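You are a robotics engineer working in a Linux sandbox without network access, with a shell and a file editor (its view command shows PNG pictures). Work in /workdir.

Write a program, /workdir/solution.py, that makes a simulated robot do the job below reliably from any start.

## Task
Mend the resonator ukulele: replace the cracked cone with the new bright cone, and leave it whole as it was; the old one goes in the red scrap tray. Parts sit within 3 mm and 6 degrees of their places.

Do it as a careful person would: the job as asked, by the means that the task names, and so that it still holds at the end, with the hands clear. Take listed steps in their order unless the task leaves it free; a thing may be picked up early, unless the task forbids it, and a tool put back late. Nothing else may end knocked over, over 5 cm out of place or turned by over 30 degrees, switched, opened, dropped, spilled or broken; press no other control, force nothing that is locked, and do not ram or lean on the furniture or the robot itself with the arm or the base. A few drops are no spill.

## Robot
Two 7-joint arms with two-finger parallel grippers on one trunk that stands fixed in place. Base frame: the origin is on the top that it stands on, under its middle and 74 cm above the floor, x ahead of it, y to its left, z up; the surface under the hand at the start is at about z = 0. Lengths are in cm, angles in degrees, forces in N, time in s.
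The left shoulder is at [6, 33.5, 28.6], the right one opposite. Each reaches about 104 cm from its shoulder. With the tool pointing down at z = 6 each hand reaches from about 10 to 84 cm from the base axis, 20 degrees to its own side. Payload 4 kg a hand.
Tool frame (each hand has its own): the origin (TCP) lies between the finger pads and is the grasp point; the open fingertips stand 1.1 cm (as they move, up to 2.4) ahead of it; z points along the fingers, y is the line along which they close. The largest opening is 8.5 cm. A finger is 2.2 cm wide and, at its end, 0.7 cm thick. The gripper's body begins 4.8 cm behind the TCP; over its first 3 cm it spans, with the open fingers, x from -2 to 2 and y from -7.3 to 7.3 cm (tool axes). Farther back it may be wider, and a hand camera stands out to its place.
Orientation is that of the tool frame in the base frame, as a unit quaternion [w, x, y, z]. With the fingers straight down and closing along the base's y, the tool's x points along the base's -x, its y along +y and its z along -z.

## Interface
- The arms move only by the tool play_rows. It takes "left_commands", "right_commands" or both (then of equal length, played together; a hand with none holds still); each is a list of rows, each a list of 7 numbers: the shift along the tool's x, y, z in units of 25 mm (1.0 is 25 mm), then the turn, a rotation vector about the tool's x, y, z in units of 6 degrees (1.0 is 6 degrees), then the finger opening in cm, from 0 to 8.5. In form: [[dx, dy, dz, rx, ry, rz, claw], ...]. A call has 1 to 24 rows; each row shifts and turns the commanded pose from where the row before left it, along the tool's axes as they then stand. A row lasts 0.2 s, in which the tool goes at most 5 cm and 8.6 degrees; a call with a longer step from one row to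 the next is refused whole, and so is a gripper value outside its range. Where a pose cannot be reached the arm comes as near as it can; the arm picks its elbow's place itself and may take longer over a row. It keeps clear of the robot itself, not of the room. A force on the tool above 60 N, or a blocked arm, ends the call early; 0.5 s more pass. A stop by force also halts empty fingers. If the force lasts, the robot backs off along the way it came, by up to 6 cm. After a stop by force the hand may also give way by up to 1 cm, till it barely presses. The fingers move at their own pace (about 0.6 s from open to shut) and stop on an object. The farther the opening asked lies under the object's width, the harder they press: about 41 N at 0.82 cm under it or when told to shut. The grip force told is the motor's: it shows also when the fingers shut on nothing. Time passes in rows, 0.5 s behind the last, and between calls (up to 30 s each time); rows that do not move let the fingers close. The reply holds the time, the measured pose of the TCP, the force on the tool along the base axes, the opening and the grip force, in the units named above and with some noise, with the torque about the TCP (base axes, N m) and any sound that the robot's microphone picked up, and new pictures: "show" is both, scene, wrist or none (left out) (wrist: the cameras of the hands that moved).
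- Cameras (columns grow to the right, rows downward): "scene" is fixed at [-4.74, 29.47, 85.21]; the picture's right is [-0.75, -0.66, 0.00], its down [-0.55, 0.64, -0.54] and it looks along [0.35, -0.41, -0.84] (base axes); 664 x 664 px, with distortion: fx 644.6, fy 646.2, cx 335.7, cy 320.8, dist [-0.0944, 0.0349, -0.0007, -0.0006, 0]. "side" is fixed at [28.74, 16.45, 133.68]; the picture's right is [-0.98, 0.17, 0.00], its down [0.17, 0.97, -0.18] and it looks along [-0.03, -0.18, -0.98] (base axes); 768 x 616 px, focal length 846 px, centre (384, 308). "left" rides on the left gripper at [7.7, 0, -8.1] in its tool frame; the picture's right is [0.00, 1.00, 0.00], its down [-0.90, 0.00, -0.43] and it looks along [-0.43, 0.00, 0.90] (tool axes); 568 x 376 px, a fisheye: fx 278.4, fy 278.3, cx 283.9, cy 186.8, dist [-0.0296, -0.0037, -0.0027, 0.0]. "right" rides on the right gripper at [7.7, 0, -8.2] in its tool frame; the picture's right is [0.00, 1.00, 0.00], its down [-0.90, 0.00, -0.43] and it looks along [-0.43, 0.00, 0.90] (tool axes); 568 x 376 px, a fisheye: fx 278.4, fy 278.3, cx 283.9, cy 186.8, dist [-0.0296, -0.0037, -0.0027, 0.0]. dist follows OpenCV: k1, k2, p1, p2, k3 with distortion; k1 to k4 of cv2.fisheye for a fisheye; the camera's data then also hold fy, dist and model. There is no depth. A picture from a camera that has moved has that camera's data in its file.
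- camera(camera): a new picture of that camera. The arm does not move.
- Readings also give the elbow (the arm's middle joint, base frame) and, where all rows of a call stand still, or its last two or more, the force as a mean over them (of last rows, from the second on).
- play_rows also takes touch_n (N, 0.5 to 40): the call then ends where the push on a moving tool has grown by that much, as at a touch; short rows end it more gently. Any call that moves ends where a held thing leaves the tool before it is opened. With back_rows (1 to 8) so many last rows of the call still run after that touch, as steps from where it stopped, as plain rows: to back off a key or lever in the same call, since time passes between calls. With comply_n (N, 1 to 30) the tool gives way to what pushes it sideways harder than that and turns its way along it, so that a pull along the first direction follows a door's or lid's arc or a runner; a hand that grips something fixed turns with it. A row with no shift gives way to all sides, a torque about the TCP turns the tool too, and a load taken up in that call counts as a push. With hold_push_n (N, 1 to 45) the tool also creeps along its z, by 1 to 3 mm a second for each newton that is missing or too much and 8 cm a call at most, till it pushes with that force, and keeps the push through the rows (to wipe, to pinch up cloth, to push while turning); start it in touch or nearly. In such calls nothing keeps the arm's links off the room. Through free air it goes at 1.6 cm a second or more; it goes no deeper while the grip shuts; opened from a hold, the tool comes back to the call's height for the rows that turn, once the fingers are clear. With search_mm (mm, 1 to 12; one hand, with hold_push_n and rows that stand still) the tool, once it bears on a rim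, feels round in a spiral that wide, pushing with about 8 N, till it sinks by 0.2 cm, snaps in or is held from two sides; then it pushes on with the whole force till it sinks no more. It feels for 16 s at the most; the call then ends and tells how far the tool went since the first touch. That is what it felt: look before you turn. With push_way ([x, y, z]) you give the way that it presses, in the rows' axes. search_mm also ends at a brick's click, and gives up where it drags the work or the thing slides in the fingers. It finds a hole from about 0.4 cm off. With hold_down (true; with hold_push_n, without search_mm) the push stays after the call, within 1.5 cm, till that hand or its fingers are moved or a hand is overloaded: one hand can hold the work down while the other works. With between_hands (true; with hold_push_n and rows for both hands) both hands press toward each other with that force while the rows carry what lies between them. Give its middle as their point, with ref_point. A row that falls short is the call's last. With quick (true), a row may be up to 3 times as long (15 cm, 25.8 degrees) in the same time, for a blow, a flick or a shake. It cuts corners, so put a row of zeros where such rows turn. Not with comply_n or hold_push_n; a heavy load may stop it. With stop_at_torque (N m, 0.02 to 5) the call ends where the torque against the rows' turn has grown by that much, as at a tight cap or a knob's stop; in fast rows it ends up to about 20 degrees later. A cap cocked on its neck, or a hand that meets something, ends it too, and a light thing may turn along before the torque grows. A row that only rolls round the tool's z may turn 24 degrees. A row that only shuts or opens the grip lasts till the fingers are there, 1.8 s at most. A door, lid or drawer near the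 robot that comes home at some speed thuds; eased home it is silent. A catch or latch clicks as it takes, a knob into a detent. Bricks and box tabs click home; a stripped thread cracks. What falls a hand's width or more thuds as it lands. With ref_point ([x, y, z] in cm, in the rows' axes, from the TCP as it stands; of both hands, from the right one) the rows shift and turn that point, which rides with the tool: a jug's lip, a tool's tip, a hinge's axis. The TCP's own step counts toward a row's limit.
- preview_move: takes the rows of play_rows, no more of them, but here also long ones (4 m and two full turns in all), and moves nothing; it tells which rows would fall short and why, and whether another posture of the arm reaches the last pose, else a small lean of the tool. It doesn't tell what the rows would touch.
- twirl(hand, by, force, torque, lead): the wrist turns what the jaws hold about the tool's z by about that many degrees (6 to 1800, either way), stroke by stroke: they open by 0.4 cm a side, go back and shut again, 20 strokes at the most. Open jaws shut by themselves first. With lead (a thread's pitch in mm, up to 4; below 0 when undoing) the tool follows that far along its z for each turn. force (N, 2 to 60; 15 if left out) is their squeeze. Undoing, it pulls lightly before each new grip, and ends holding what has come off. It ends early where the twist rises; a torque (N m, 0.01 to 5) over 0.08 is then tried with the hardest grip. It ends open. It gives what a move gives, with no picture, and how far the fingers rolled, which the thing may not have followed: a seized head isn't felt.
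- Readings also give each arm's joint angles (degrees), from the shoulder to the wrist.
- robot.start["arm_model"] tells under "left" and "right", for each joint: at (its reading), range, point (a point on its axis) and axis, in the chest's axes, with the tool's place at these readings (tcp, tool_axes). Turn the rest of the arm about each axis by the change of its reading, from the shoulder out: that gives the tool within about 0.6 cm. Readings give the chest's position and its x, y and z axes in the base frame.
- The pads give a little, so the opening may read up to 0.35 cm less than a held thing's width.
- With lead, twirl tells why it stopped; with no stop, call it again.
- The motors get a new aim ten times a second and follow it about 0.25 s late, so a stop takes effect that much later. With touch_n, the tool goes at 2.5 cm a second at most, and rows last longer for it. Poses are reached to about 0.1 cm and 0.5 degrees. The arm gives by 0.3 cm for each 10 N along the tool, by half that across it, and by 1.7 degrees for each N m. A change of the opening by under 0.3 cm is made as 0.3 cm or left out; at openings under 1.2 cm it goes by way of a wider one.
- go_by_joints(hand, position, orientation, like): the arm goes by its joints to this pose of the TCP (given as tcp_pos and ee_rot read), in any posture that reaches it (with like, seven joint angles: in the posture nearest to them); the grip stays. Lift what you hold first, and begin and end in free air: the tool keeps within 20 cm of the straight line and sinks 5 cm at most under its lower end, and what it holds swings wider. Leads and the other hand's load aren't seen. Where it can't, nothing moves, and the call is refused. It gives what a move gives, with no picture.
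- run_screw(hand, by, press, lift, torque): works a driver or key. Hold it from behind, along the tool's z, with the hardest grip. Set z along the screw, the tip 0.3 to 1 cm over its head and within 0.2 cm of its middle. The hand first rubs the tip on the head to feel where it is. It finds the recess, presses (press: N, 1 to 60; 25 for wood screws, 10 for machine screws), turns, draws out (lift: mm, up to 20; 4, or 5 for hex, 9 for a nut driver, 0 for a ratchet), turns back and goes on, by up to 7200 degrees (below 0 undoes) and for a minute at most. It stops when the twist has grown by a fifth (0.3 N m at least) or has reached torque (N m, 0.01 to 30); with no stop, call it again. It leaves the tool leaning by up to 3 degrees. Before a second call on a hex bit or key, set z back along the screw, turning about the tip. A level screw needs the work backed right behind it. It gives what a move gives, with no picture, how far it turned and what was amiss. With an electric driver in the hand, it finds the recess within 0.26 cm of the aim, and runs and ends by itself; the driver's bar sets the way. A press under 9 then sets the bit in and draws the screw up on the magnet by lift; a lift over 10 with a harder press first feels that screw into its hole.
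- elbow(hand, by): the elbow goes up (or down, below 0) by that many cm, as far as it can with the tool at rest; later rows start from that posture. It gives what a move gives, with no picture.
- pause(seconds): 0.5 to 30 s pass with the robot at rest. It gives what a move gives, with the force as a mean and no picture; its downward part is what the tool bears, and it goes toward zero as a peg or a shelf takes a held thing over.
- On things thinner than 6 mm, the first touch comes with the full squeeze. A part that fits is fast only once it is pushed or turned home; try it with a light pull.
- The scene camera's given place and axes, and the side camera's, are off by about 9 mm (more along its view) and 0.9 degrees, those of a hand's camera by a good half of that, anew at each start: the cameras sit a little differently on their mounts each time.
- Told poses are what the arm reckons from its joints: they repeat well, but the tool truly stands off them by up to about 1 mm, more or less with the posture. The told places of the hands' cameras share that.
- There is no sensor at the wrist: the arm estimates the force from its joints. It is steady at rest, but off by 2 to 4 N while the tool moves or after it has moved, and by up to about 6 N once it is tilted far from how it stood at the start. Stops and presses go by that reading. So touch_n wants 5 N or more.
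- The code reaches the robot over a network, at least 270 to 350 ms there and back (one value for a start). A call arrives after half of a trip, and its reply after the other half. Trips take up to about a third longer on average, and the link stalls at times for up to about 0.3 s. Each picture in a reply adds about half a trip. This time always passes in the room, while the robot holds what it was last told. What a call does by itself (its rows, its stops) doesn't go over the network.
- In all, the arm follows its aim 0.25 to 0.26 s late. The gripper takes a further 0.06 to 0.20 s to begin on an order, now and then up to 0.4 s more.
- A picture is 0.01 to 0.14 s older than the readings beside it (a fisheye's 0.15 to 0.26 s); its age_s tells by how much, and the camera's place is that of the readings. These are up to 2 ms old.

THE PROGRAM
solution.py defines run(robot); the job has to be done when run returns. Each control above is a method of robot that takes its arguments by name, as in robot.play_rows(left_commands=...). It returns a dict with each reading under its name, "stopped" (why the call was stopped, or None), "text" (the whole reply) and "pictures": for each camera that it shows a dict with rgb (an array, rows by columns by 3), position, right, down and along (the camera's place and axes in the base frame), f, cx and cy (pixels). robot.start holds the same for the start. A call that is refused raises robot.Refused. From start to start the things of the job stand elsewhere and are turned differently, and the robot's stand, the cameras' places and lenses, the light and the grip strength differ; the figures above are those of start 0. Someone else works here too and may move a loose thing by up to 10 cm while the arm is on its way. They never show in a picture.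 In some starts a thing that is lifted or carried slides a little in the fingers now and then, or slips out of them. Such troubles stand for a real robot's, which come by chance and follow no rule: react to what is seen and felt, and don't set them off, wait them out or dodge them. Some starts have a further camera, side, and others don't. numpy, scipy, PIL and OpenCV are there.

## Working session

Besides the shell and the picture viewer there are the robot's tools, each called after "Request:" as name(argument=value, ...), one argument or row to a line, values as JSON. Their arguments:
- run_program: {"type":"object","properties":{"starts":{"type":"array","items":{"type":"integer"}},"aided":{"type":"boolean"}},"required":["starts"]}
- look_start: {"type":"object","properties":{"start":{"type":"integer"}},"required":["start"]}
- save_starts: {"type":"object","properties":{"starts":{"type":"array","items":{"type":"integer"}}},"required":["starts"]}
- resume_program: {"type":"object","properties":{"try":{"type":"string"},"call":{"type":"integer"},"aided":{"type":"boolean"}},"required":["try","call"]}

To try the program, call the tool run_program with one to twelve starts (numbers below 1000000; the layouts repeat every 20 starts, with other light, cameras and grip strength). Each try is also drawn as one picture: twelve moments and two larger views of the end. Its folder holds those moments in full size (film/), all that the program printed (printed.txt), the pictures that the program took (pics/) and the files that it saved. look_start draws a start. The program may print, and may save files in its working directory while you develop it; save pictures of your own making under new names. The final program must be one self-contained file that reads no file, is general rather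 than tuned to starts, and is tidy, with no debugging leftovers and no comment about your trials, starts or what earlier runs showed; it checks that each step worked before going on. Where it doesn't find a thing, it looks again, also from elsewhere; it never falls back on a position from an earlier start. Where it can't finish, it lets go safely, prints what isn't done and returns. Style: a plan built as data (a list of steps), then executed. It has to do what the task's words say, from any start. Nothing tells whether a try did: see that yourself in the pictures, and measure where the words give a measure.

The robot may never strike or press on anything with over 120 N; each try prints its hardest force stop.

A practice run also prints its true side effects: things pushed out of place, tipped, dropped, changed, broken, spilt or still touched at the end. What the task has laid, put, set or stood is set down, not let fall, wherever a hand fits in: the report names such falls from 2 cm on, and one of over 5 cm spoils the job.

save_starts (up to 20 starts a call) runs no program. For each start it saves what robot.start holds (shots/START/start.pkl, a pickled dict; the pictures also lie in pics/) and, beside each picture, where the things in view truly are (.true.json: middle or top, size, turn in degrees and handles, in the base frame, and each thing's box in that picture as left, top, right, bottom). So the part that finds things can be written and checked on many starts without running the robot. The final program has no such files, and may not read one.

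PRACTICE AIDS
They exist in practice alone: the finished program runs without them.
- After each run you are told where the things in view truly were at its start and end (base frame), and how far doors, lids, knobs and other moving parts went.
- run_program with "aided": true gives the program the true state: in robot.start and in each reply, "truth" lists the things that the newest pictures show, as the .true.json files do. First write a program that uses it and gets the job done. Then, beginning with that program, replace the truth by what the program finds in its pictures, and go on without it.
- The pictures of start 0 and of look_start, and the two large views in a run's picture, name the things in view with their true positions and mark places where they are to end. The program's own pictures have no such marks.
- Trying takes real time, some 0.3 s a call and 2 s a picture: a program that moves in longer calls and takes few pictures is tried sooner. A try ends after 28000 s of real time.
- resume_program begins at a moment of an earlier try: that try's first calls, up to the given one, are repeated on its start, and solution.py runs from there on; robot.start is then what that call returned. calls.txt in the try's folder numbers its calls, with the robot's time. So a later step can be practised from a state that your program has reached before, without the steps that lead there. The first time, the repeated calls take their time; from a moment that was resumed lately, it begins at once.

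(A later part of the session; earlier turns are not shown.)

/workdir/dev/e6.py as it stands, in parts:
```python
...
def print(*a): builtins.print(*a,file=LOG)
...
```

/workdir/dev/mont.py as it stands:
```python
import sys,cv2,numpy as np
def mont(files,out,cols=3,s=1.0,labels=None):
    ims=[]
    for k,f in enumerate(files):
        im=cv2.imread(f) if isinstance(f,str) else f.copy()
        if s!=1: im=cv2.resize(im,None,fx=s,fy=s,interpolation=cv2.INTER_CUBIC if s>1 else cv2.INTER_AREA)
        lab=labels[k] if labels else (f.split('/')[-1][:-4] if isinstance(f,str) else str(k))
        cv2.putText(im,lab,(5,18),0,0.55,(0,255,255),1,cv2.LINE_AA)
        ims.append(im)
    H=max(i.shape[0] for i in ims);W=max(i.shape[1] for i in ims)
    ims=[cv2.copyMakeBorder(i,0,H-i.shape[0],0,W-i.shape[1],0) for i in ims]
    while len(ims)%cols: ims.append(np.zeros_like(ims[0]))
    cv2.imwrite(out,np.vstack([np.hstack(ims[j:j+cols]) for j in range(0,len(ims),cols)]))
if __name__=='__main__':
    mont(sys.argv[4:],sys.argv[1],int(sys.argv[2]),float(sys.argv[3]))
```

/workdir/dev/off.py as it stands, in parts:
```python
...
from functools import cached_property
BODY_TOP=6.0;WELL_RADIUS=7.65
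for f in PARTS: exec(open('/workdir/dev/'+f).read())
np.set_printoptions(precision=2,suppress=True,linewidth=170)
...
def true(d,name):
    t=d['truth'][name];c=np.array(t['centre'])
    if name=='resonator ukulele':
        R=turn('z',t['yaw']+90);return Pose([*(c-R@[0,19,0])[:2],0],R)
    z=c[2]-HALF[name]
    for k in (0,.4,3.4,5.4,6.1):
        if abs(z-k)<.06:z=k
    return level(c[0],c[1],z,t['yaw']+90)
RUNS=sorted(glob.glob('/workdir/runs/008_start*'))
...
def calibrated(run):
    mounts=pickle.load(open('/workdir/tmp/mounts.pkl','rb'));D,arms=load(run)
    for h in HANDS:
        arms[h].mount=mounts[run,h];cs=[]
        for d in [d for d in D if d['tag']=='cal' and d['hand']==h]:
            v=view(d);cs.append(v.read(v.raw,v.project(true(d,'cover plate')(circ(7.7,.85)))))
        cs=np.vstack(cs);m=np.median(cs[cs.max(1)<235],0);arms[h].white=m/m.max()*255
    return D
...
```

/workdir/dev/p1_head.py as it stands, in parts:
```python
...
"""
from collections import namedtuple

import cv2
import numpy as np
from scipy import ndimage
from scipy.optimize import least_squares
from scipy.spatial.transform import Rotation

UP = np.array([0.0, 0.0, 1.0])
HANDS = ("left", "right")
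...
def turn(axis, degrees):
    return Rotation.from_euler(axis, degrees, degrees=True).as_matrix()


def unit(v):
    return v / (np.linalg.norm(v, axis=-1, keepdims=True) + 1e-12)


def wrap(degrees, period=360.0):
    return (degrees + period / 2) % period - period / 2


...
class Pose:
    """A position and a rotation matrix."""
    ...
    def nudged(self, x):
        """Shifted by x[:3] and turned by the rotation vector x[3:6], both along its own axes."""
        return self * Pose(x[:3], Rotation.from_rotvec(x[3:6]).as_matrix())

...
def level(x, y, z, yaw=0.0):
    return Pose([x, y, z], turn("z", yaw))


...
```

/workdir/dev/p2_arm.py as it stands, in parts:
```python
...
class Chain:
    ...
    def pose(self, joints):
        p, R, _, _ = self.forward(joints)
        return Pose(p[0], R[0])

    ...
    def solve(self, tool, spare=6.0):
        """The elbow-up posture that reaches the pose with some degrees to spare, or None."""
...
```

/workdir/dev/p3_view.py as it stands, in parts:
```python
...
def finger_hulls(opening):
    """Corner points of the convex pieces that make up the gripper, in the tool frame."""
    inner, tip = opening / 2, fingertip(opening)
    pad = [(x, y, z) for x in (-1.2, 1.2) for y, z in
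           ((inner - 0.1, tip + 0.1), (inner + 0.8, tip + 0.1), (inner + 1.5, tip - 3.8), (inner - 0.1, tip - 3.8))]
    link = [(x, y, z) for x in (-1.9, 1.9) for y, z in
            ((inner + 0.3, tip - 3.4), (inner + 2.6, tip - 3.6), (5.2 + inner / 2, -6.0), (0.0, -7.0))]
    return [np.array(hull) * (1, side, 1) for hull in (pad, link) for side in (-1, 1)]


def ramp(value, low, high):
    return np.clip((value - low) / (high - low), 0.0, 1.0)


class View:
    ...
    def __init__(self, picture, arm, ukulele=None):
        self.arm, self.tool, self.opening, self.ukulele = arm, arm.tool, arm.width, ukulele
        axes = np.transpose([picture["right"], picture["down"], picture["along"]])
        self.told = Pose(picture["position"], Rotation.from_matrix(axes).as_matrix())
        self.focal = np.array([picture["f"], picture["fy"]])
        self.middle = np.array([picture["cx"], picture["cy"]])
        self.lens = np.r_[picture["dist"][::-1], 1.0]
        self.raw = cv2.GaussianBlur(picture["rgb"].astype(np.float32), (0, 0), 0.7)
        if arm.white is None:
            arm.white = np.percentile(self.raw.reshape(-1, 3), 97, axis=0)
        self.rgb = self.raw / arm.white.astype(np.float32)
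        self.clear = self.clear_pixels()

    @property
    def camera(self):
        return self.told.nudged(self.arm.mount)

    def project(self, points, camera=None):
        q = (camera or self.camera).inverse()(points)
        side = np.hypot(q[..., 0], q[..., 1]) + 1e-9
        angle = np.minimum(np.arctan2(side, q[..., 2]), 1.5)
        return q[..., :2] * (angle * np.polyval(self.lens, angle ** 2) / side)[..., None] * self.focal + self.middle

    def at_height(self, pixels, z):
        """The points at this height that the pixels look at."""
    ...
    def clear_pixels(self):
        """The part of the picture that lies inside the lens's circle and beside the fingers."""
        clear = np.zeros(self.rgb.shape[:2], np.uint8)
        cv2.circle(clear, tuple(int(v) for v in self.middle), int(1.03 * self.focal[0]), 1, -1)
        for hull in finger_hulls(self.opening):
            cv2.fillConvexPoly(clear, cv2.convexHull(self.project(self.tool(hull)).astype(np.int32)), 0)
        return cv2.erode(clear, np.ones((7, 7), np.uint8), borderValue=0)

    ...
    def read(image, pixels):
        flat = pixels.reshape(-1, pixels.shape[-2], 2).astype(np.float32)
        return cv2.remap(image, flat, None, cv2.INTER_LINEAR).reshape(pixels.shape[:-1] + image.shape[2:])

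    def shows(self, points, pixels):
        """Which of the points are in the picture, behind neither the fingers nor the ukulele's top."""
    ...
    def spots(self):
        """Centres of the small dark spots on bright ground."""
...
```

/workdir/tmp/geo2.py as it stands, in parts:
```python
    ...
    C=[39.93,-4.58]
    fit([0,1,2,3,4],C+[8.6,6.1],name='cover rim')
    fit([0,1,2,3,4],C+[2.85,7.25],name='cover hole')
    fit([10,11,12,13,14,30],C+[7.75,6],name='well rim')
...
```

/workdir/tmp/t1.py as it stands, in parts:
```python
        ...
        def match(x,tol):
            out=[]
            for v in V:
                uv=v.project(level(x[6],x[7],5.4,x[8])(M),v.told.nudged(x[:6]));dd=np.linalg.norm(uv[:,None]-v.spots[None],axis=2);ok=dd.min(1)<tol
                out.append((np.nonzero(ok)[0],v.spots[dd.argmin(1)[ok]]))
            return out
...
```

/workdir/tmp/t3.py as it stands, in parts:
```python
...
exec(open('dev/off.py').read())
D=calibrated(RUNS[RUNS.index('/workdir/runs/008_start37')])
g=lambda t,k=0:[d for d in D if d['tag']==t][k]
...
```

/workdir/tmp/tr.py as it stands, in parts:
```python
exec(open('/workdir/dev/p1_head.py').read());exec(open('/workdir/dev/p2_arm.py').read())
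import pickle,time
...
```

View /workdir/tmp/a.png

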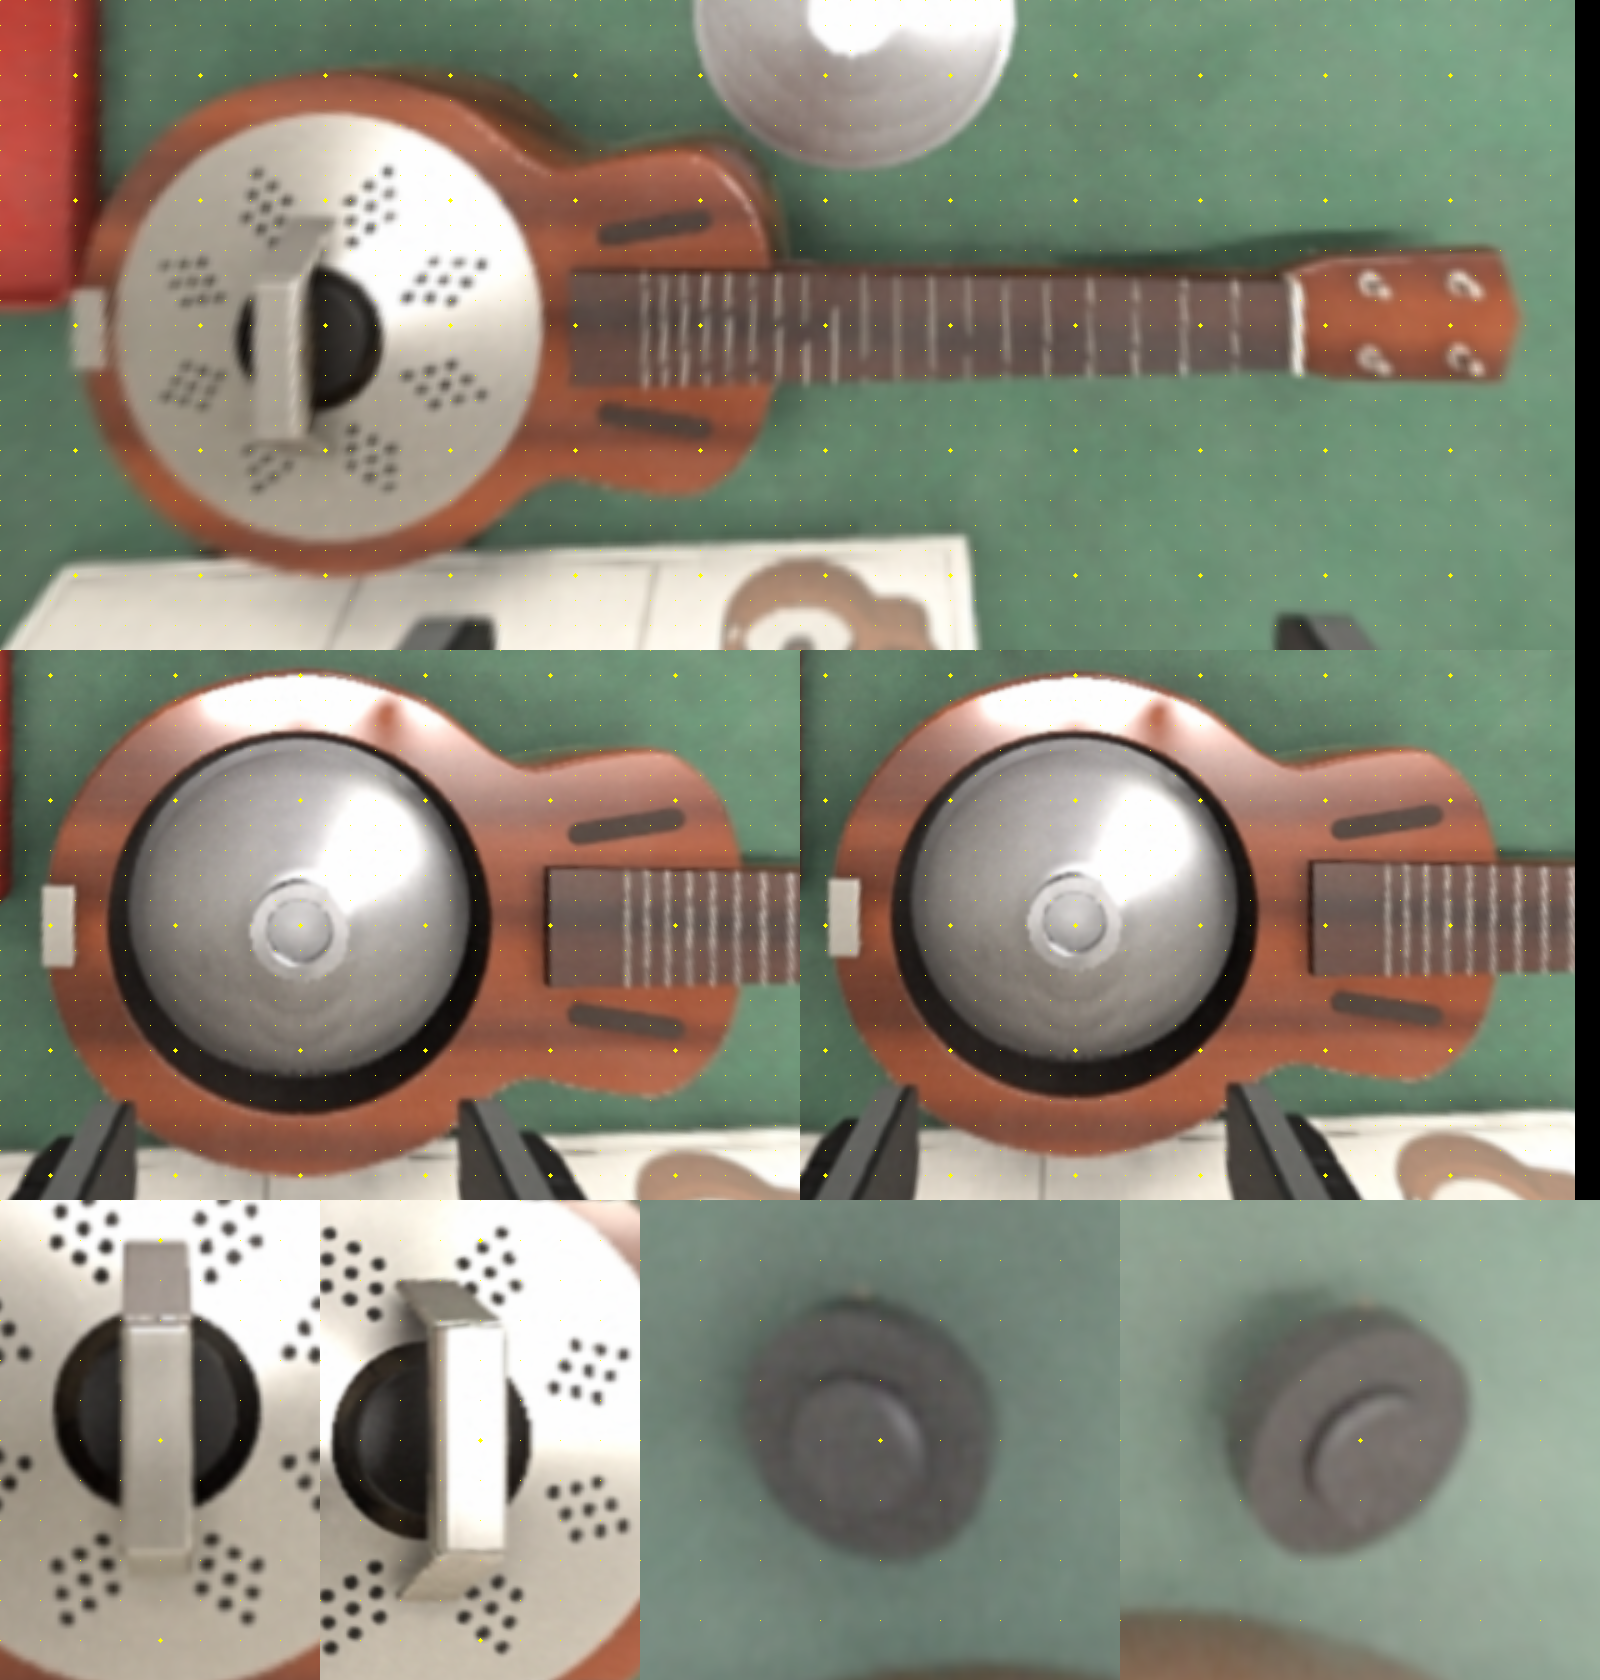

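```bash
cd /workdir && cat > dev/p2_things.py <<'EOF'


# ----------------------------------------------------------------------------------- things
# Each thing has its origin under its middle, at its foot. The ukulele's lies under the well, with
# y along the neck; the strap of the cover and the saddle of the biscuit run along x.

BODY_TOP = 6.0
WELL_RADIUS = 7.65

# Colours against the cover's metal: ln(R/G), ln(G/B), leeway of these, least and most brightness.
COLOURS = {
    "metal": (-0.02, -0.04, 0.15, 0.33, 9.0),
    "tarnish": (0.21, 0.24, 0.15, 0.10, 0.60),
    "red": (0.86, 0.05, 0.24, 0.15, 9.0),
    "wood": (0.42, 0.17, 0.22, 0.15, 9.0),
    "black": (0.02, -0.02, 0.14, 0.0, 0.34),
    "yellow": (0.18, 0.34, 0.17, 0.30, 9.0),
}


def circle(radius, z=0.0, count=24, arc=(0, 360)):
    angles = np.radians(np.linspace(*arc, count, endpoint=False) + (arc[1] - arc[0]) / count / 2)
    return np.c_[radius * np.cos(angles), radius * np.sin(angles), np.full(count, z)]


def oblong(half_x, half_y, z=0.0):
    return np.array([(half_x, half_y, z), (-half_x, half_y, z), (-half_x, -half_y, z), (half_x, -half_y, z)])


def wall(points, normals, foot, top, tone):
    """The upper and lower edges of an upright wall.

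    A row holds a point, the normals of the two faces that meet there, and whether the inner side
    looks brighter (1), darker (-1) or either (0). An edge shows where just one face is in sight.
    """
    ones = np.ones((len(points), 1))
    return np.vstack([np.c_[points[:, :2], z * ones, normals, face * UP * ones, tone * ones]
                      for z, face in ((top, 1), (foot, -1))])


def drum(radius, foot, top, tone=0, count=72, arc=(0, 360)):
    return wall(circle(radius, 0, count, arc), circle(1, 0, count, arc), foot, top, tone)


def side(a, b, foot, top, tone=0, count=8):
    """A straight wall from a to b, with the thing to its left."""
    points = np.linspace(a, b, 2 * count + 1)[1::2]
    return wall(points, np.tile(unit(np.array([b[1] - a[1], a[0] - b[0], 0.0])), (count, 1)), foot, top, tone)


def block(half_x, half_y, foot, top, tone=0, counts=(10, 10)):
    corners = oblong(half_x, half_y)
    return np.vstack([side(corners[k - 1], corners[k], foot, top, tone, counts[k % 2]) for k in range(4)])


@dataclass(frozen=True, eq=False)
class Thing:
    name: str
    radius: float
    patches: list                       # (colour, points, weight); a weight below 0 means "any other colour"
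    edges: np.ndarray
    heights: tuple                      # where its foot may lie
    tilts: tuple = (0, 0)
    period: float = 0                   # it looks the same after this turn; 0 if it is round
    dots: np.ndarray = field(default_factory=lambda: np.zeros((0, 3)))
    width: float = 0                    # between the fingers
    opening: float = 0                  # of the jaws, before and after
    grip: float = 0                     # height of the TCP over its foot
    carry: float = 0                    # height of its foot that clears the ukulele


def cone(name, colour, tone):
    return Thing(
        name, 7.55,
        [(colour, np.vstack([circle(7.0, 0.3), circle(5.0, 1.1, 8), circle(2.4, 2.0, 12)]), 1.0),
         (colour, circle(8.1), -1.0)],
        np.vstack([drum(7.55, 0.0, 0.05, tone, 90), drum(1.9, 3.1, 3.1, 0, 20), drum(1.27, 3.1, 3.1, 0, 14)]),
        heights=(0, 8), tilts=(0, 45), width=3.81, opening=6.0, grip=4.45, carry=8.6)


CRACKED = cone("cracked cone", "tarnish", 0)
BRIGHT = cone("bright cone", "metal", 1)
HOLES = [(4.0, 0), (4.7, -5), (4.7, 5), (5.4, -9), (5.4, 0), (5.4, 9), (6.1, -4), (6.1, 4), (6.8, 0)]
COVER = Thing(
    "cover plate", 8.6,
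    [("metal", np.vstack([circle(8.0, 0.8), circle(3.4, 1.7, 8)]), 1.0), ("metal", circle(9.2, 0.6), -0.8),
     ("metal", oblong(0.9, 2.1, 1.85), -0.2)],
    np.vstack([drum(8.6, 0.6, 0.7, 1), drum(2.87, 1.85, 1.85, -1, 24),
               side((-2.7, -0.9), (2.7, -0.9), 3.5, 3.9), side((2.7, 0.9), (-2.7, 0.9), 3.5, 3.9)]),
    heights=(0, 9), tilts=(0, 45), period=180,
    dots=np.array([turn("z", 22.5 + 45 * k + a) @ (r, 0, 2.485 - 0.223 * r) for k in range(8) for r, a in HOLES]),
    width=1.8, opening=4.0, grip=4.5, carry=9.9)
BISCUIT = Thing(
    "biscuit", 2.2,
    [("black", np.vstack([circle(1.7, 1.2, 6, (30, 150)), circle(1.7, 1.2, 6, (210, 330))]), 1.0),
     ("black", circle(3.0, 0.8, 16), -0.5), ("yellow", np.linspace((-1.6, 0, 2.1), (1.6, 0, 2.1), 7), 0.8)],
    np.vstack([drum(2.2, 0.4, 1.2, -1, 48), block(1.9, 0.205, 1.2, 2.2, 1, (3, 12))]),
    heights=(0, 8), tilts=(0, 35), period=180, width=0.41, opening=3.0, grip=3.8, carry=7.9)
# The biscuit lying on its saddle, described with its peg upward.
UPTURNED = Thing(
    "biscuit", 2.2,
    [("black", np.vstack([circle(1.8, 1.8, 16), circle(0.6, 2.2, 4)]), 1.0), ("black", circle(2.9, 1.4, 16), -1.0)],
    np.vstack([drum(2.2, 1.0, 1.8, -1, 48), drum(1.15, 2.2, 2.2, 0, 16)]),
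    heights=(0, 7), tilts=(0, 50), width=4.4, opening=6.4, grip=2.9, carry=8.5)
TRAY = Thing(
    "red tray", 9.25,
    [("red", block(8.4, 8.4, 1.2, 1.2, counts=(4, 4))[:16, :3], 1.0),
     ("red", block(10.4, 10.4, 1.2, 1.2, counts=(6, 6))[:24, :3], -1.0)],
    block(9.25, 9.25, 0.0, 2.0, counts=(20, 20)), heights=(0, 0), period=90)
FRETBOARD = [(2.35, 9.9), (1.9, 38.7), (-1.9, 38.7), (-2.35, 9.9)]
UKULELE = Thing(
    "ukulele", 10.2,
    [("wood", circle(9.5, 6, 20, (115, 425)), 1.0), ("wood", circle(7.0, 6), -0.7),
     ("wood", oblong(5.5, 1.8, 6) + (0, 12.8, 0), 0.5), ("wood", oblong(1.2, 2.0, 6.4) + (0, 13.5, 0), -0.3)],
    np.vstack([drum(WELL_RADIUS, 6, 6, -1, 90), drum(10.2, 0.5, 5.8, 0, 40, (150, 390))]
              + [side(FRETBOARD[k - 1], FRETBOARD[k], 6.4, 6.4, 0, n) for k, n in ((0, 6), (1, 30), (3, 30))]),
    heights=(0, 0), period=360)

# Height of each part's foot when it sits in the ukulele, and how far it sinks into its seat.
SEATS = {CRACKED: (3.4, 2.6), BRIGHT: (3.4, 2.6), BISCUIT: (6.1, 0.4), COVER: (5.4, 0.6)}


def off_neck(local):
    """Distance outside the neck's outline, for points in the ukulele's frame."""
    return np.hypot(local[..., 0], local[..., 1] - np.clip(local[..., 1], 15.0, 46.0)) - 2.8


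def off_ukulele(local):
    x, y = local[..., 0], local[..., 1]
    return np.minimum.reduce([np.hypot(x, y) - UKULELE.radius, np.hypot(x, y - 12.0) - 7.0, off_neck(local)])
EOF
python3 - <<'EOF'
s=open('/workdir/dev/p3_view.py').read()
s=s.replace("((inner - 0.1, tip + 0.1), (inner + 0.8, tip + 0.1), (inner + 1.5, tip - 3.8), (inner - 0.1, tip - 3.8))]","((inner, tip), (inner + 0.7, tip), (inner + 1.5, tip - 3.8), (inner, tip - 3.8))]").replace("for x in (-1.2, 1.2)","for x in (-1.1, 1.1)")
s=s.replace("(5.2 + inner / 2, -6.0)","(6.2 + inner / 4, -6.3)")
s=s.replace("        self.clear = self.clear_pixels()\n","        self.clear, self.likeness = self.clear_pixels(), {}\n")
s+='''
    def like(self, colour):
        """How well each pixel fits a colour, from 0 to 1."""
        if colour not in self.likeness:
            red, green, leeway, least, most = COLOURS[colour]
            off = np.linalg.norm(self.hues - np.float32([red, green]), axis=2) / leeway
            light = self.rgb.max(2) + 1e-3
            fits = ramp(off, 1.25, 0.75) * ramp(light, 0.8 * least, 1.2 * least + 1e-3) * ramp(light, 1.2 * most, 0.8 * most)
            self.likeness[colour] = fits.astype(np.float32)
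        return self.likeness[colour]

    @cached_property
    def hues(self):
        return -np.diff(np.log(cv2.GaussianBlur(self.rgb, (0, 0), 0.8) + 0.01), axis=2)


# ---------------------------------------------------------------------------------- finding

# Model points, the pixels where they were seen, and the directions in which those are known.
Match = namedtuple("Match", "view points pixels normals")


def match_edges(view, thing, pose, reach):
    """Look across each visible edge of the model; also tells how many were looked for."""
    points, first, second = pose(thing.edges[:, :3]), thing.edges[:, 3:6] @ pose.R.T, thing.edges[:, 6:9] @ pose.R.T
    sight, pixels = view.camera.p - points, view.project(points)
    seen = ((sight * first).sum(1) * (sight * second).sum(1) < 0) & view.shows(points, pixels)
    if not seen.any():
        return Match(view, points[seen], pixels[seen], pixels[seen]), 0
    edges, points, first, second, pixels = (a[seen] for a in (thing.edges, points, first, second, pixels))
    along = unit(view.project(points + 0.01 * np.cross(first, second)) - pixels)
    normals = along[:, ::-1] * (1, -1)
    normals *= np.sign(((view.project(points + 0.01 * (first + second)) - pixels) * normals).sum(1))[:, None]
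    steps = np.arange(-reach - 1.0, reach + 1.01, 0.5)
    across = pixels[:, None] + normals[:, None] * steps[:, None]
    profile = np.mean([view.read(view.rgb, across + t * along[:, None]) for t in (-1.5, 0, 1.5)], axis=0)
    jump, steps = profile[:, :-4] - profile[:, 4:], steps[2:-2]
    strength = np.linalg.norm(jump, axis=2) * (jump[..., :2].sum(2) * edges[:, 9:] >= 0)
    strength *= view.read(view.clear, across[:, 2:-2])
    peaks = (strength[:, 1:-1] >= strength[:, :-2]) & (strength[:, 1:-1] > strength[:, 2:])
    rating = peaks * np.sqrt(strength[:, 1:-1]) * np.exp(-0.7 * (steps[1:-1] / reach) ** 2)
    rows, best = np.arange(len(edges)), rating.argmax(1) + 1
    before, peak, after = (strength[rows, best + k] for k in (-1, 0, 1))
    offset = steps[best] + 0.25 * (before - after) / np.minimum(before - 2 * peak + after, -1e-6)
    found = (rating.max(1) > 0) & (peak > 0.025 + 0.04 * profile[rows, best + 2].mean(1))
    pixels = pixels + normals * offset[:, None]
    return Match(view, edges[found, :3], pixels[found], normals[found]), len(edges)


def match_dots(view, thing, pose, reach):
    points = pose(thing.dots)
    pixels = view.project(points)
    seen = view.shows(points, pixels)
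    distance = np.linalg.norm(pixels[:, None] - view.spots, axis=2)
    found = seen & (distance.min(1) < reach)
    return Match(view, thing.dots[found].repeat(2, 0), view.spots[distance.argmin(1)[found]].repeat(2, 0),
                 np.tile(2 * np.eye(2), (found.sum(), 1))), 2 * seen.sum()


def misses(match, pose, camera=None):
    return ((match.view.project(pose(match.points), camera) - match.pixels) * match.normals).sum(1)


def adjust(residuals, x, leeway, scatter):
    """Robust least squares; leeway tells how far each unknown is expected to lie from zero."""
    for _ in range(3):
        r = residuals(x)
        J = np.transpose([(residuals(x + 1e-4 * e) - r) / 1e-4 for e in np.eye(len(x))])
        weights = 1 / (scatter ** 2 + r ** 2) ** 2 * scatter ** 2
        x = x - np.linalg.solve(J.T * weights @ J + np.diag(leeway ** -2.0), J.T @ (weights * r) + x / leeway ** 2)
    return x


def fit(views, thing, guess, reach=8.0, leeway=None):
    """Draw the thing's edges and dots onto those in the pictures, starting from a guess."""
    if leeway is None:
        free = float(thing.tilts[1] > 0)
        leeway = np.array([2, 2, 1.0 * free, 0.15 * free, 0.15 * free, 0.3 * (thing.period > 0)]) + 1e-5
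    x = np.zeros(6)
    for reach in (reach, 0.7 * reach, 0.5 * reach, 3.0, 2.5, 2.0, 2.0):
        matches = [match_edges(view, thing, guess.nudged(x), max(reach, 2.0))[0] for view in views]
        if len(thing.dots) and reach <= 3.0:
            matches += [match_dots(view, thing, guess.nudged(x), 1.5 * reach)[0] for view in views]
        x = adjust(lambda x: np.concatenate([misses(m, guess.nudged(x)) for m in matches]), x, leeway, 0.35 * reach)
    return guess.nudged(x)


def colour_score(views, thing, places, turns):
    """How well the colours fit the thing, from 0 to 1, at each of many poses."""
    score = 0.0
    for view in views:
        for colour, patch, weight in thing.patches:
            points = places[:, None] + patch @ turns.transpose(0, 2, 1)
            pixels = view.project(points)
            shown, like = view.shows(points, pixels), view.read(view.like(colour), pixels)
            fits = (like if weight > 0 else 1 - like) * shown
            score = score + abs(weight) * (fits.sum(1) + 0.15 * (~shown).sum(1)) / (shown.sum(1) + 0.3 * (~shown).sum(1))
    return score / len(views) / sum(abs(weight) for _, _, weight in thing.patches)


def rate(views, thing, pose):
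    """The share of the outline that is truly there, and the colour score."""
    matcher = match_dots if len(thing.dots) else match_edges
    found = [matcher(view, thing, pose, 2.0) for view in views]
    hits = sum((np.abs(misses(match, pose)) < 1.2 * np.linalg.norm(match.normals, axis=1)).sum() for match, _ in found)
    return hits / max(sum(count for _, count in found), 20), colour_score(views, thing, pose.p[None], pose.R[None])[0]


def propose(views, thing, near, within):
    """The poses where the colours fit best: random tries, each bettered in shrinking steps."""
    random, view, count = np.random.default_rng(0), views[-1], 4000
    colour, patch, _ = thing.patches[0]
    rows, columns = np.nonzero((view.like(colour) > 0.5) & (view.clear > 0))
    if not len(rows):
        return []
    picks, free = random.integers(len(rows), size=count), float(thing.tilts[1] > 0)
    tilts = np.radians(thing.tilts[1]) * random.random(count) ** 2
    turns = Rotation.from_euler("ZXZ", np.c_[random.uniform(0, 7, count), tilts, random.uniform(0, 7, count)]).as_matrix()
    arms = np.einsum("nij,nj->ni", turns, patch[random.integers(len(patch), size=count)])
    heights = thing.heights[1] * random.random(count) ** 2
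    places = view.at_height(np.c_[columns, rows][picks], heights + arms[:, 2]) - arms

    def score(places, turns):
        tilt = np.arccos(np.clip(turns[:, 2, 2], -1, 1))
        sunk = np.maximum(0.8 * thing.radius * np.sin(tilt) - 1.0 - places[:, 2], 0)
        wrong = (tilt > np.radians(thing.tilts[1] + 1)) | (places[:, 2] > thing.heights[1] + 0.1)
        far = np.linalg.norm(places[:, :2] - near[:2], axis=1) > within
        return colour_score(views, thing, places, turns) - 0.05 * tilt - 0.05 * sunk - wrong - far

    kept = []
    for k in np.argsort(-score(places, turns))[:600]:
        if len(kept) < 24 and (np.linalg.norm(places[kept, :2] - places[k, :2], axis=1) < thing.radius).sum() < 4:
            kept.append(k)
    places, turns, rows = places[kept], turns[kept], np.arange(len(kept))
    for size in np.geomspace(1, 0.12, 14):
        noise = size * random.normal(size=(len(kept), 24, 7)) * (random.random((len(kept), 24, 7)) < 0.5)
        noise[:, 0] = 0
        sight = unit(places - view.camera.p)[:, None]
        tried = places[:, None] + thing.radius * noise[..., :3] * (0.2, 0.2, 0.1 * free) + 2 * free * noise[..., 3:4] * sight
        spun = Rotation.from_rotvec((noise[..., 4:] * (0.2 * free, 0.2 * free, 0.6)).reshape(-1, 3)).as_matrix()
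        spun = spun.reshape(len(kept), 24, 3, 3) @ turns[:, None]
        scores = score(tried.reshape(-1, 3), spun.reshape(-1, 3, 3)).reshape(len(kept), 24)
        places, turns = tried[rows, scores.argmax(1)], spun[rows, scores.argmax(1)]
    best = scores.max(1)
    return [Pose(places[k], turns[k]) for k in np.argsort(-best)[:8] if best[k] > 0.65]
'''
open('/workdir/dev/p3_view.py','w').write(s)
s=open('/workdir/dev/p1_head.py').read()
s=s.replace("from collections import namedtuple\n","from collections import namedtuple\nfrom dataclasses import dataclass, field\nfrom functools import cached_property\n").replace("from scipy.optimize import least_squares\n","")
open('/workdir/dev/p1_head.py','w').write(s)
s=open('/workdir/dev/off.py').read()
s=s.replace("BODY_TOP=6.0;WELL_RADIUS=7.65\n","from scipy.optimize import least_squares\nPARTS=['p1_head.py','p2_things.py','p3_view.py']\n")
s+='''
TH={'cover plate':COVER,'bridge biscuit':BISCUIT,'cracked cone':CRACKED,'bright cone':BRIGHT,'red scrap tray':TRAY,'resonator ukulele':UKULELE}
def draw(v,thing,pose,im=None,s=1):
    if im is None: im=cv2.resize(np.clip(v.raw,0,255).astype(np.uint8)[...,::-1],None,fx=s,fy=s,interpolation=cv2.INTER_CUBIC)
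    m,n=match_edges(v,thing,pose,2.0)
    pts=pose(thing.edges[:,:3]);sight=v.camera.p-pts;uv=v.project(pts)
    seen=((sight*(thing.edges[:,3:6]@pose.R.T)).sum(1)*(sight*(thing.edges[:,6:9]@pose.R.T)).sum(1)<0)&v.shows(pts,uv)
    for p in uv[seen]: cv2.circle(im,tuple(np.round((p+.5)*s-.5).astype(int).tolist()),1,(0,0,255),-1)
    for p in m.pixels: cv2.circle(im,tuple(np.round((p+.5)*s-.5).astype(int).tolist()),1,(0,255,0),-1)
    return im
'''
open('/workdir/dev/off.py','w').write(s)
EOF
cat > tmp/t4.py <<'EOF'
exec(open('dev/off.py').read())
from collections import defaultdict
R=defaultdict(list);rng=np.random.default_rng(0);t0=time.time()
for run in RUNS:
    D=calibrated(run)
    for k,d in enumerate(D):
        t=d['tag'];jobs=[]
        w=t.split(' ',1)
        if w[0] in('hover','low','laid','held','lifted'): jobs.append(w[1])
        if t=='cup': jobs+=['bright cone','resonator ukulele']
        if t=='well' or t=='hover cracked cone' or t=='hover bridge biscuit' and k<24: jobs+=['resonator ukulele']
        if t=='tray': jobs+=['red scrap tray']
        for n in jobs:
            U=true(d,'resonator ukulele');v=view(d,None if n=='resonator ukulele' else U);T=true(d,n)
            if d['truth'][n]['tilt']>1: continue
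            g=T.nudged(np.r_[rng.normal(0,.12,2),0,0,0,rng.normal(0,.03)])
            P=fit([v],TH[n],g);r=rate([v],TH[n],P)
            key=t+(' '+n if len(w)==1 or w[1]!=n else '')+(' @well' if np.linalg.norm(T.p[:2]-U.p[:2])<1 else '')
            R[key].append(np.r_[P.p-T.p,P.tilt,wrap(P.yaw-T.yaw) if TH[n].period else 0,r])
print(time.time()-t0)
for k,a in sorted(R.items()):
    a=np.array(a);print('%-48s'%k,len(a),'mean',a[:,:5].mean(0),'maxabs',abs(a[:,:5]).max(0),'min',a[:,5:].min(0))
EOF
python3 tmp/t4.py
```

```text
11.924335479736328
cup bright cone @well                            18 mean [-0.01 -0.01 -0.    0.38  0.  ] maxabs [0.08 0.14 0.08 0.81 0.  ] min [0.83 0.74]
cup resonator ukulele @well                      18 mean [-0.12  0.01  0.    0.   -0.44] maxabs [0.2  0.1  0.   0.   5.86] min [0.64 0.71]
held bridge biscuit                              9 mean [ 0.01  0.01 -0.08  2.16 -1.16] maxabs [0.08 0.11 0.2  4.22 8.86] min [0.71 0.7 ]
held bridge biscuit @well                        8 mean [ 0.03 -0.02 -0.14  3.08 -1.33] maxabs [0.09 0.09 0.2  4.92 4.76] min [0.71 0.57]
held bright cone @well                           8 mean [-0.04 -0.01  0.01  0.48  0.  ] maxabs [0.09 0.11 0.11 0.69 0.  ] min [0.87 0.78]
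held cover plate                                 10 mean [-0.01 -0.01 -0.02  0.25  1.  ] maxabs [0.08 0.06 0.08 0.48 8.23] min [0.19 0.88]
held cover plate @well                           7 mean [-0.01  0.01 -0.02  0.26  0.  ] maxabs [0.07 0.11 0.08 0.77 0.36] min [1.   0.75]
held cracked cone                                9 mean [ 0.    0.01 -0.03  0.41  0.  ] maxabs [0.13 0.11 0.08 0.86 0.  ] min [0.85 0.94]
hover bridge biscuit                             9 mean [-0.02 -0.01  0.03  1.82  0.17] maxabs [0.12 0.11 0.11 2.69 0.73] min [0.9  0.97]
hover bridge biscuit @well                       10 mean [-0.01  0.   -0.15  3.06 -0.05] maxabs [0.11 0.13 0.21 4.31 0.28] min [0.73 1.  ]
hover bridge biscuit resonator ukulele @well     10 mean [-0.1   0.01  0.    0.   -0.4 ] maxabs [0.19 0.08 0.   0.   2.94] min [0.64 0.76]
hover bright cone                                11 mean [-0.02 -0.   -0.    0.42  0.  ] maxabs [0.07 0.08 0.1  0.69 0.  ] min [0.94 0.92]
hover cover plate                                10 mean [ 0.01 -0.04  0.01  0.21  0.1 ] maxabs [0.07 0.1  0.07 0.39 0.32] min [1.   0.93]
hover cover plate @well                          12 mean [-0.01 -0.02 -0.    0.14  0.16] maxabs [0.07 0.1  0.05 0.42 0.31] min [1.   0.88]
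hover cracked cone @well                         9 mean [-0.04 -0.02  0.04  0.47  0.  ] maxabs [0.11 0.13 0.08 0.92 0.  ] min [0.98 0.95]
hover cracked cone resonator ukulele @well       9 mean [-0.13  0.    0.    0.   -0.37] maxabs [0.17 0.09 0.   0.   2.06] min [0.71 0.77]
laid bridge biscuit                              9 mean [-0.05 -0.01  0.08  2.18  0.13] maxabs [0.09 0.1  0.19 3.98 0.87] min [0.87 1.  ]
laid bridge biscuit @well                        8 mean [ 0.08 -0.03 -0.25  1.33  0.1 ] maxabs [0.15 0.11 0.29 1.63 0.26] min [0.97 0.93]
laid bright cone @well                           9 mean [-0.01 -0.01 -0.02  0.26  0.  ] maxabs [0.11 0.08 0.05 0.42 0.  ] min [0.87 0.67]
laid cover plate                                 10 mean [-0.02 -0.03 -0.01  0.23  0.11] maxabs [0.1  0.11 0.05 0.61 0.32] min [1.   0.92]
laid cover plate @well                           7 mean [-0.02 -0.01 -0.04  0.14  0.15] maxabs [0.11 0.07 0.08 0.37 0.44] min [1.   0.87]
laid cracked cone                                9 mean [ 0.01 -0.01 -0.08  0.23  0.  ] maxabs [0.11 0.07 0.13 0.4  0.  ] min [0.98 0.96]
lifted bridge biscuit                            8 mean [-0.01  0.01 -0.15  3.82 -0.77] maxabs [0.2  0.1  0.35 5.   5.85] min [0.33 0.7 ]
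lifted bridge biscuit @well                      10 mean [ 0.02 -0.03 -0.3   4.36 -0.48] maxabs [ 0.17  0.15  0.39  6.05 11.21] min [0.19 0.62]
lifted bright cone                               8 mean [-0.01 -0.02 -0.    0.53  0.  ] maxabs [0.08 0.07 0.04 0.69 0.  ] min [0.91 0.89]
lifted cover plate                               7 mean [-0.03 -0.01 -0.01  0.37  1.34] maxabs [0.14 0.1  0.06 0.83 7.62] min [0.19 0.81]
lifted cover plate @well                         10 mean [-0.02  0.   -0.01  0.33  0.1 ] maxabs [0.11 0.12 0.07 0.73 0.6 ] min [1.   0.82]
lifted cracked cone @well                        9 mean [-0.01  0.01 -0.06  0.3   0.  ] maxabs [0.08 0.11 0.11 0.68 0.  ] min [0.81 0.93]
low bridge biscuit                               9 mean [-0.03  0.    0.04  2.    0.13] maxabs [0.13 0.1  0.19 3.3  0.45] min [0.84 0.97]
low bridge biscuit @well                         10 mean [ 0.   -0.   -0.16  2.24 -0.01] maxabs [0.1  0.12 0.28 3.59 0.29] min [0.83 0.98]
low bright cone                                  9 mean [-0.02 -0.01 -0.02  0.29  0.  ] maxabs [0.09 0.08 0.05 0.51 0.  ] min [0.91 0.89]
low cover plate                                  8 mean [-0.   -0.01  0.01  0.16  0.08] maxabs [0.1  0.1  0.05 0.38 0.31] min [1.   0.91]
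low cover plate @well                            12 mean [ 0.01 -0.01  0.01  0.13  0.13] maxabs [0.1  0.09 0.07 0.31 0.29] min [1.   0.85]
low cracked cone @well                           9 mean [-0.03  0.    0.03  0.51  0.  ] maxabs [0.11 0.08 0.07 1.08 0.  ] min [0.91 0.92]
tray red scrap tray                              9 mean [ 0.03 -0.14 -0.    0.   -0.13] maxabs [0.15 0.37 0.   0.   1.53] min [0.74 0.94]
well resonator ukulele @well                     18 mean [-0.12  0.01 -0.    0.   -0.08] maxabs [0.21 0.09 0.   0.   3.26] min [0.68 0.77]
```

```bash
cd /workdir && cat > tmp/t5.py <<'EOF'
exec(open('dev/off.py').read())
import dataclasses
S=[]
for run in RUNS:
    D=calibrated(run);W={}
    for h in HANDS:
        ds=[d for d in D if d['tag']=='cal' and d['hand']==h]
        W[h]=fit([view(d) for d in ds],COVER,true(ds[0],'cover plate'),4).at_height(0);W[h]=level(*W[h].p,W[h].yaw)
    S.append((D,W))
def dims(name,build,p0,cases,iters=5,free=False):
    p=np.array(p0,float);sh=[np.zeros(2) for c in cases]
    for it in range(iters):
        e=build(p);th=dataclasses.replace(UKULELE,edges=e);M=[]
        for k,(vs,P) in enumerate(cases):
            if free: P=fit(vs,th,P,3,np.array([1,1,1e-5,1e-5,1e-5,.1]))
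            for v in vs:
                m,_=match_edges(v,th,P,4.0 if it<2 else 2.5)
                if len(m.points): M.append((m,P,np.abs(m.points[:,None]-e[None,:,:3]).sum(2).argmin(1)))
        def res(p):
            e=build(p);return np.concatenate([misses(m._replace(points=e[i,:3]),P) for m,P,i in M]+[(p-p0)*.3])
        s=least_squares(res,p,loss='cauchy',f_scale=.4);p=s.x
    print(name,np.round(p,3).tolist(),'median',round(np.median(abs(s.fun)),2),len(s.fun));return p
def cases(tags,z,first=None):
    out=[]
    for D,W in S:
        for k,d in enumerate(D[:36]):
            if d['tag'] in tags and (first is None or (k<22)==first): out.append(([view(d)],W[d['hand']].at_height(z)))
    return out
wt=('hover cracked cone','low cracked cone','tray','well','cup','laid bright cone')
dims('well',lambda p:drum(p[0],p[1],p[1],-1,90),[7.65,5.85],cases(wt,0))
dims('body',lambda p:drum(p[0],p[1],p[2],0,60,(150,390)),[10.2,.3,5.7],cases(wt+('cal',),0))
def fh(p):
    return np.vstack([np.vstack([side((s*p[0]+.4*q,11.2),(s*p[1]+.4*q,14.8),p[2],p[2],-1)if q>0 else side((s*p[1]+.4*q,14.8),(s*p[0]+.4*q,11.2),p[2],p[2],-1) for q in(1,-1)]) for s in(1,-1)])
dims('fholes',fh,[3.65,4.2,5.85],cases(wt+('cal',),0))
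def fb(p):
    F=[(p[0],p[2]),(p[1],38.7),(-p[1],38.7),(-p[0],p[2])];return np.vstack([side(F[k-1],F[k],p[3],p[4],0,n) for k,n in((0,6),(1,30),(3,30))])
dims('fret',fb,[2.35,1.9,9.9,5.9,6.4],cases(wt+('cal','survey'),0))
dims('cover rim',lambda p:drum(p[0],p[1],p[2],1),[8.6,.5,.7],cases(('cal','hover cover plate','low cover plate'),5.4,True))
dims('cover hole',lambda p:drum(p[0],p[1],p[1],-1,24),[2.87,1.85],cases(('cal','hover cover plate','low cover plate'),5.4,True))
dims('strap',lambda p:np.vstack([side((-2.5,-p[0]),(2.5,-p[0]),p[1],p[2]), side((2.5,p[0]),(-2.5,p[0]),p[1],p[2])]),[.9,3.5,3.9],cases(('cal','hover cover plate','low cover plate'),5.4,True))
bc=cases(('hover bridge biscuit','low bridge biscuit'),6.1,True)
dims('disc',lambda p:drum(p[0],p[1],p[2],-1,48),[2.2,.4,1.0],bc)
dims('saddle',lambda p:block(p[0],p[1],p[2],p[3],1,(3,12)),[1.9,.205,1.1,2.2],bc)
def own(name,tags,cond):
    out=[]
    for D,W in S:
        ds=[d for d in D if d['tag'] in tags and cond(true(d,name))]
        for h in HANDS:
            e=[d for d in ds if d['hand']==h]
            e=[d for d in e if np.linalg.norm(true(d,name).p-true(e[-1],name).p)<.15]
            if len(e)>1: out.append(([view(d) for d in e],true(e[-1],name)))
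    return out
pc=own('bridge biscuit',('hover bridge biscuit','low bridge biscuit','laid bridge biscuit','tray'),lambda P:P.p[2]<.1)
dims('parked biscuit',lambda p:np.vstack([drum(p[0],p[1],p[2],-1,48),block(p[3],p[4],p[2],p[5],1,(3,12))]),[2.2,.4,1.0,1.9,.205,2.2],pc,free=True)
dims('tray',lambda p:block(p[0],p[0],p[1],p[2],counts=(20,20)),[9.25,0.1,1.9],own('red scrap tray',('tray','laid cracked cone','survey','cal'),lambda P:True),free=True)
cb=lambda t:lambda p:np.vstack([drum(p[0],p[1],p[2],t,90),drum(p[3],p[4],p[4],0,20),drum(p[5],p[6],p[6],0,14)])
dims('bright',cb(1),[7.55,0,.05,1.9,3.1,1.27,3.1],own('bright cone',('hover bright cone','low bright cone','well'),lambda P:P.p[2]<.1),free=True)
dims('cracked',cb(0),[7.55,0,.05,1.9,3.1,1.27,3.1],cases(('hover cracked cone','low cracked cone'),3.4))
EOF
time python3 tmp/t5.py
```

```text
well [7.745, 5.779] median 0.4 4988
body [10.331, 0.202, 5.725] median 0.54 7645
fholes [3.591, 4.134, 5.962] median 0.61 4460
fret [2.33, 1.767, 9.543, 6.405, 6.452] median 0.32 9570
cover rim [8.605, 0.669, 0.697] median 0.17 7536
cover hole [2.859, 1.812] median 0.2 2279
strap [0.9, 3.712, 3.657] median 0.34 1715
disc [2.199, 0.35, 1.043] median 0.53 654
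saddle [2.009, 0.207, 1.551, 1.879] median 0.54 596
parked biscuit [2.224, 0.426, 1.12, 1.835, 0.205, 2.175] median 0.24 2347
tray [9.281, 0.273, 1.829] median 0.32 8296
bright [7.561, -0.07, 0.022, 1.901, 3.015, 1.279, 2.931] median 0.23 3199
cracked [7.559, -9.055, 0.07, 1.898, 3.031, 1.295, 2.887] median 0.39 2078
real	0m27.175s
user	0m27.726s
sys	0m1.544s
```

```bash
cd /workdir && cat > tmp/t6.py <<'EOF'
exec(open('dev/off.py').read())
import dataclasses
from collections import defaultdict
B=dataclasses.replace(BISCUIT,edges=np.vstack([drum(2.2,.42,1.12,-1,48),block(1.85,.205,1.12,2.18,1,(3,12))]))
Ds=[calibrated(r) for r in RUNS]
for G in (1,1.6,2.2):
    R=defaultdict(list)
    for D in Ds:
        for k,d in enumerate(D):
            w=d['tag'].split(' ',1)
            if w[0] not in('hover','low','laid','held','lifted') or w[1]!='bridge biscuit': continue
            v=view(d);T=true(d,w[1]);v.like('black');v.like('yellow')
            v.rgb=(cv2.GaussianBlur((d['pic']['rgb']/255.).astype(np.float32)**G,(0,0),.7)*G).astype(np.float32)*(1+(G-1)*1.5)
            P=fit([v],B,T,4,np.array([1,1,1,1e-5,1e-5,.1]));r=rate([v],B,P)
            R[w[0]+(' table' if T.p[2]<1 or (d['tool'][0][0]<true(d,'resonator ukulele').p[0]-5) else ' old' if k<22 else ' new')].append(np.r_[P.p-T.p,r])
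    print('gamma',G)
    for k,a in sorted(R.items()):
        a=np.array(a);print('  %-14s'%k,len(a),'mean',a[:,:3].mean(0),'sd',a[:,:3].std(0),'min',a[:,3:].min(0))
D=Ds[RUNS.index('/workdir/runs/008_start37')];ims=[]
for D in (Ds[1],Ds[9]):
  for d in D:
    if d['tag'].endswith('bridge biscuit'):
        v=view(d);T=true(d,'bridge biscuit');P=fit([v],B,T,4,np.array([1,1,1,1e-5,1e-5,.1]));c=v.project(T([[0,0,1.5]]))[0].astype(int)
        v.raw=255*(v.raw/255)**.6
        ims.append(draw(v,B,P,s=3)[max(0,(c[1]-60)*3):(c[1]+50)*3,(c[0]-60)*3:(c[0]+60)*3])
mont(ims,'tmp/a.png',5)
EOF
time python3 tmp/t6.py
```

```text
gamma 1
  held new       8 mean [ 0.05  0.   -0.08] sd [0.03 0.04 0.03] min [0.67 0.61]
  held table     9 mean [ 0.02 -0.   -0.02] sd [0.05 0.06 0.05] min [0.81 0.65]
  hover old      10 mean [ 0.01  0.01 -0.03] sd [0.06 0.05 0.03] min [0.72 1.  ]
  hover table    9 mean [-0.07 -0.01  0.2 ] sd [0.03 0.05 0.05] min [0.91 0.97]
  laid new       8 mean [ 0.06 -0.01 -0.15] sd [0.07 0.04 0.02] min [0.97 0.93]
  laid table     9 mean [-0.07 -0.01  0.2 ] sd [0.04 0.06 0.06] min [0.85 1.  ]
  lifted old     10 mean [ 0.12 -0.02 -0.3 ] sd [0.02 0.05 0.06] min [0.71 0.65]
  lifted table   8 mean [ 0.06  0.   -0.11] sd [0.06 0.04 0.09] min [0.81 0.72]
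  low old        10 mean [ 0.01  0.   -0.09] sd [0.05 0.06 0.04] min [0.85 0.98]
  low table      9 mean [-0.02  0.01  0.09] sd [0.05 0.06 0.03] min [0.83 0.97]
gamma 1.6
  held new       8 mean [ 0.02  0.   -0.04] sd [0.03 0.04 0.03] min [0.64 0.61]
  held table     9 mean [ 0.01 -0.    0.  ] sd [0.05 0.06 0.04] min [0.86 0.67]
  hover old      10 mean [ 0.01  0.01 -0.04] sd [0.06 0.05 0.03] min [0.79 1.  ]
  hover table    9 mean [-0.09 -0.01  0.23] sd [0.04 0.05 0.05] min [0.91 0.97]
  laid new       8 mean [ 0.03 -0.01 -0.1 ] sd [0.07 0.04 0.02] min [0.99 0.93]
  laid table     9 mean [-0.08 -0.01  0.23] sd [0.04 0.06 0.06] min [0.86 1.  ]
  lifted old     10 mean [ 0.08 -0.01 -0.21] sd [0.1  0.04 0.25] min [0.68 0.64]
  lifted table   8 mean [ 0.03  0.   -0.06] sd [0.06 0.04 0.09] min [0.81 0.72]
  low old        10 mean [-0.    0.   -0.07] sd [0.05 0.06 0.04] min [0.9  0.98]
  low table      9 mean [-0.04  0.01  0.12] sd [0.05 0.06 0.03] min [0.87 0.97]
gamma 2.2
  held new       8 mean [ 0.01  0.   -0.02] sd [0.03 0.04 0.03] min [0.64 0.61]
  held table     9 mean [-0.01 -0.    0.03] sd [0.06 0.06 0.05] min [0.78 0.68]
  hover old      10 mean [ 0.    0.01 -0.05] sd [0.06 0.06 0.04] min [0.76 1.  ]
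  hover table    9 mean [-0.1  -0.01  0.28] sd [0.04 0.05 0.05] min [0.91 0.97]
  laid new       8 mean [ 0.   -0.02 -0.05] sd [0.07 0.04 0.02] min [0.95 0.93]
  laid table     9 mean [-0.09 -0.01  0.28] sd [0.04 0.06 0.06] min [0.83 1.  ]
  lifted old     10 mean [ 0.06 -0.02 -0.19] sd [0.1  0.04 0.25] min [0.65 0.64]
  lifted table   8 mean [ 0.    0.01 -0.02] sd [0.06 0.04 0.09] min [0.81 0.72]
  low old        10 mean [-0.02  0.   -0.05] sd [0.05 0.06 0.04] min [0.86 0.98]
  low table      9 mean [-0.06  0.    0.16] sd [0.05 0.06 0.04] min [0.83 0.97]
real	0m11.446s
user	0m11.349s
sys	0m0.276s
```

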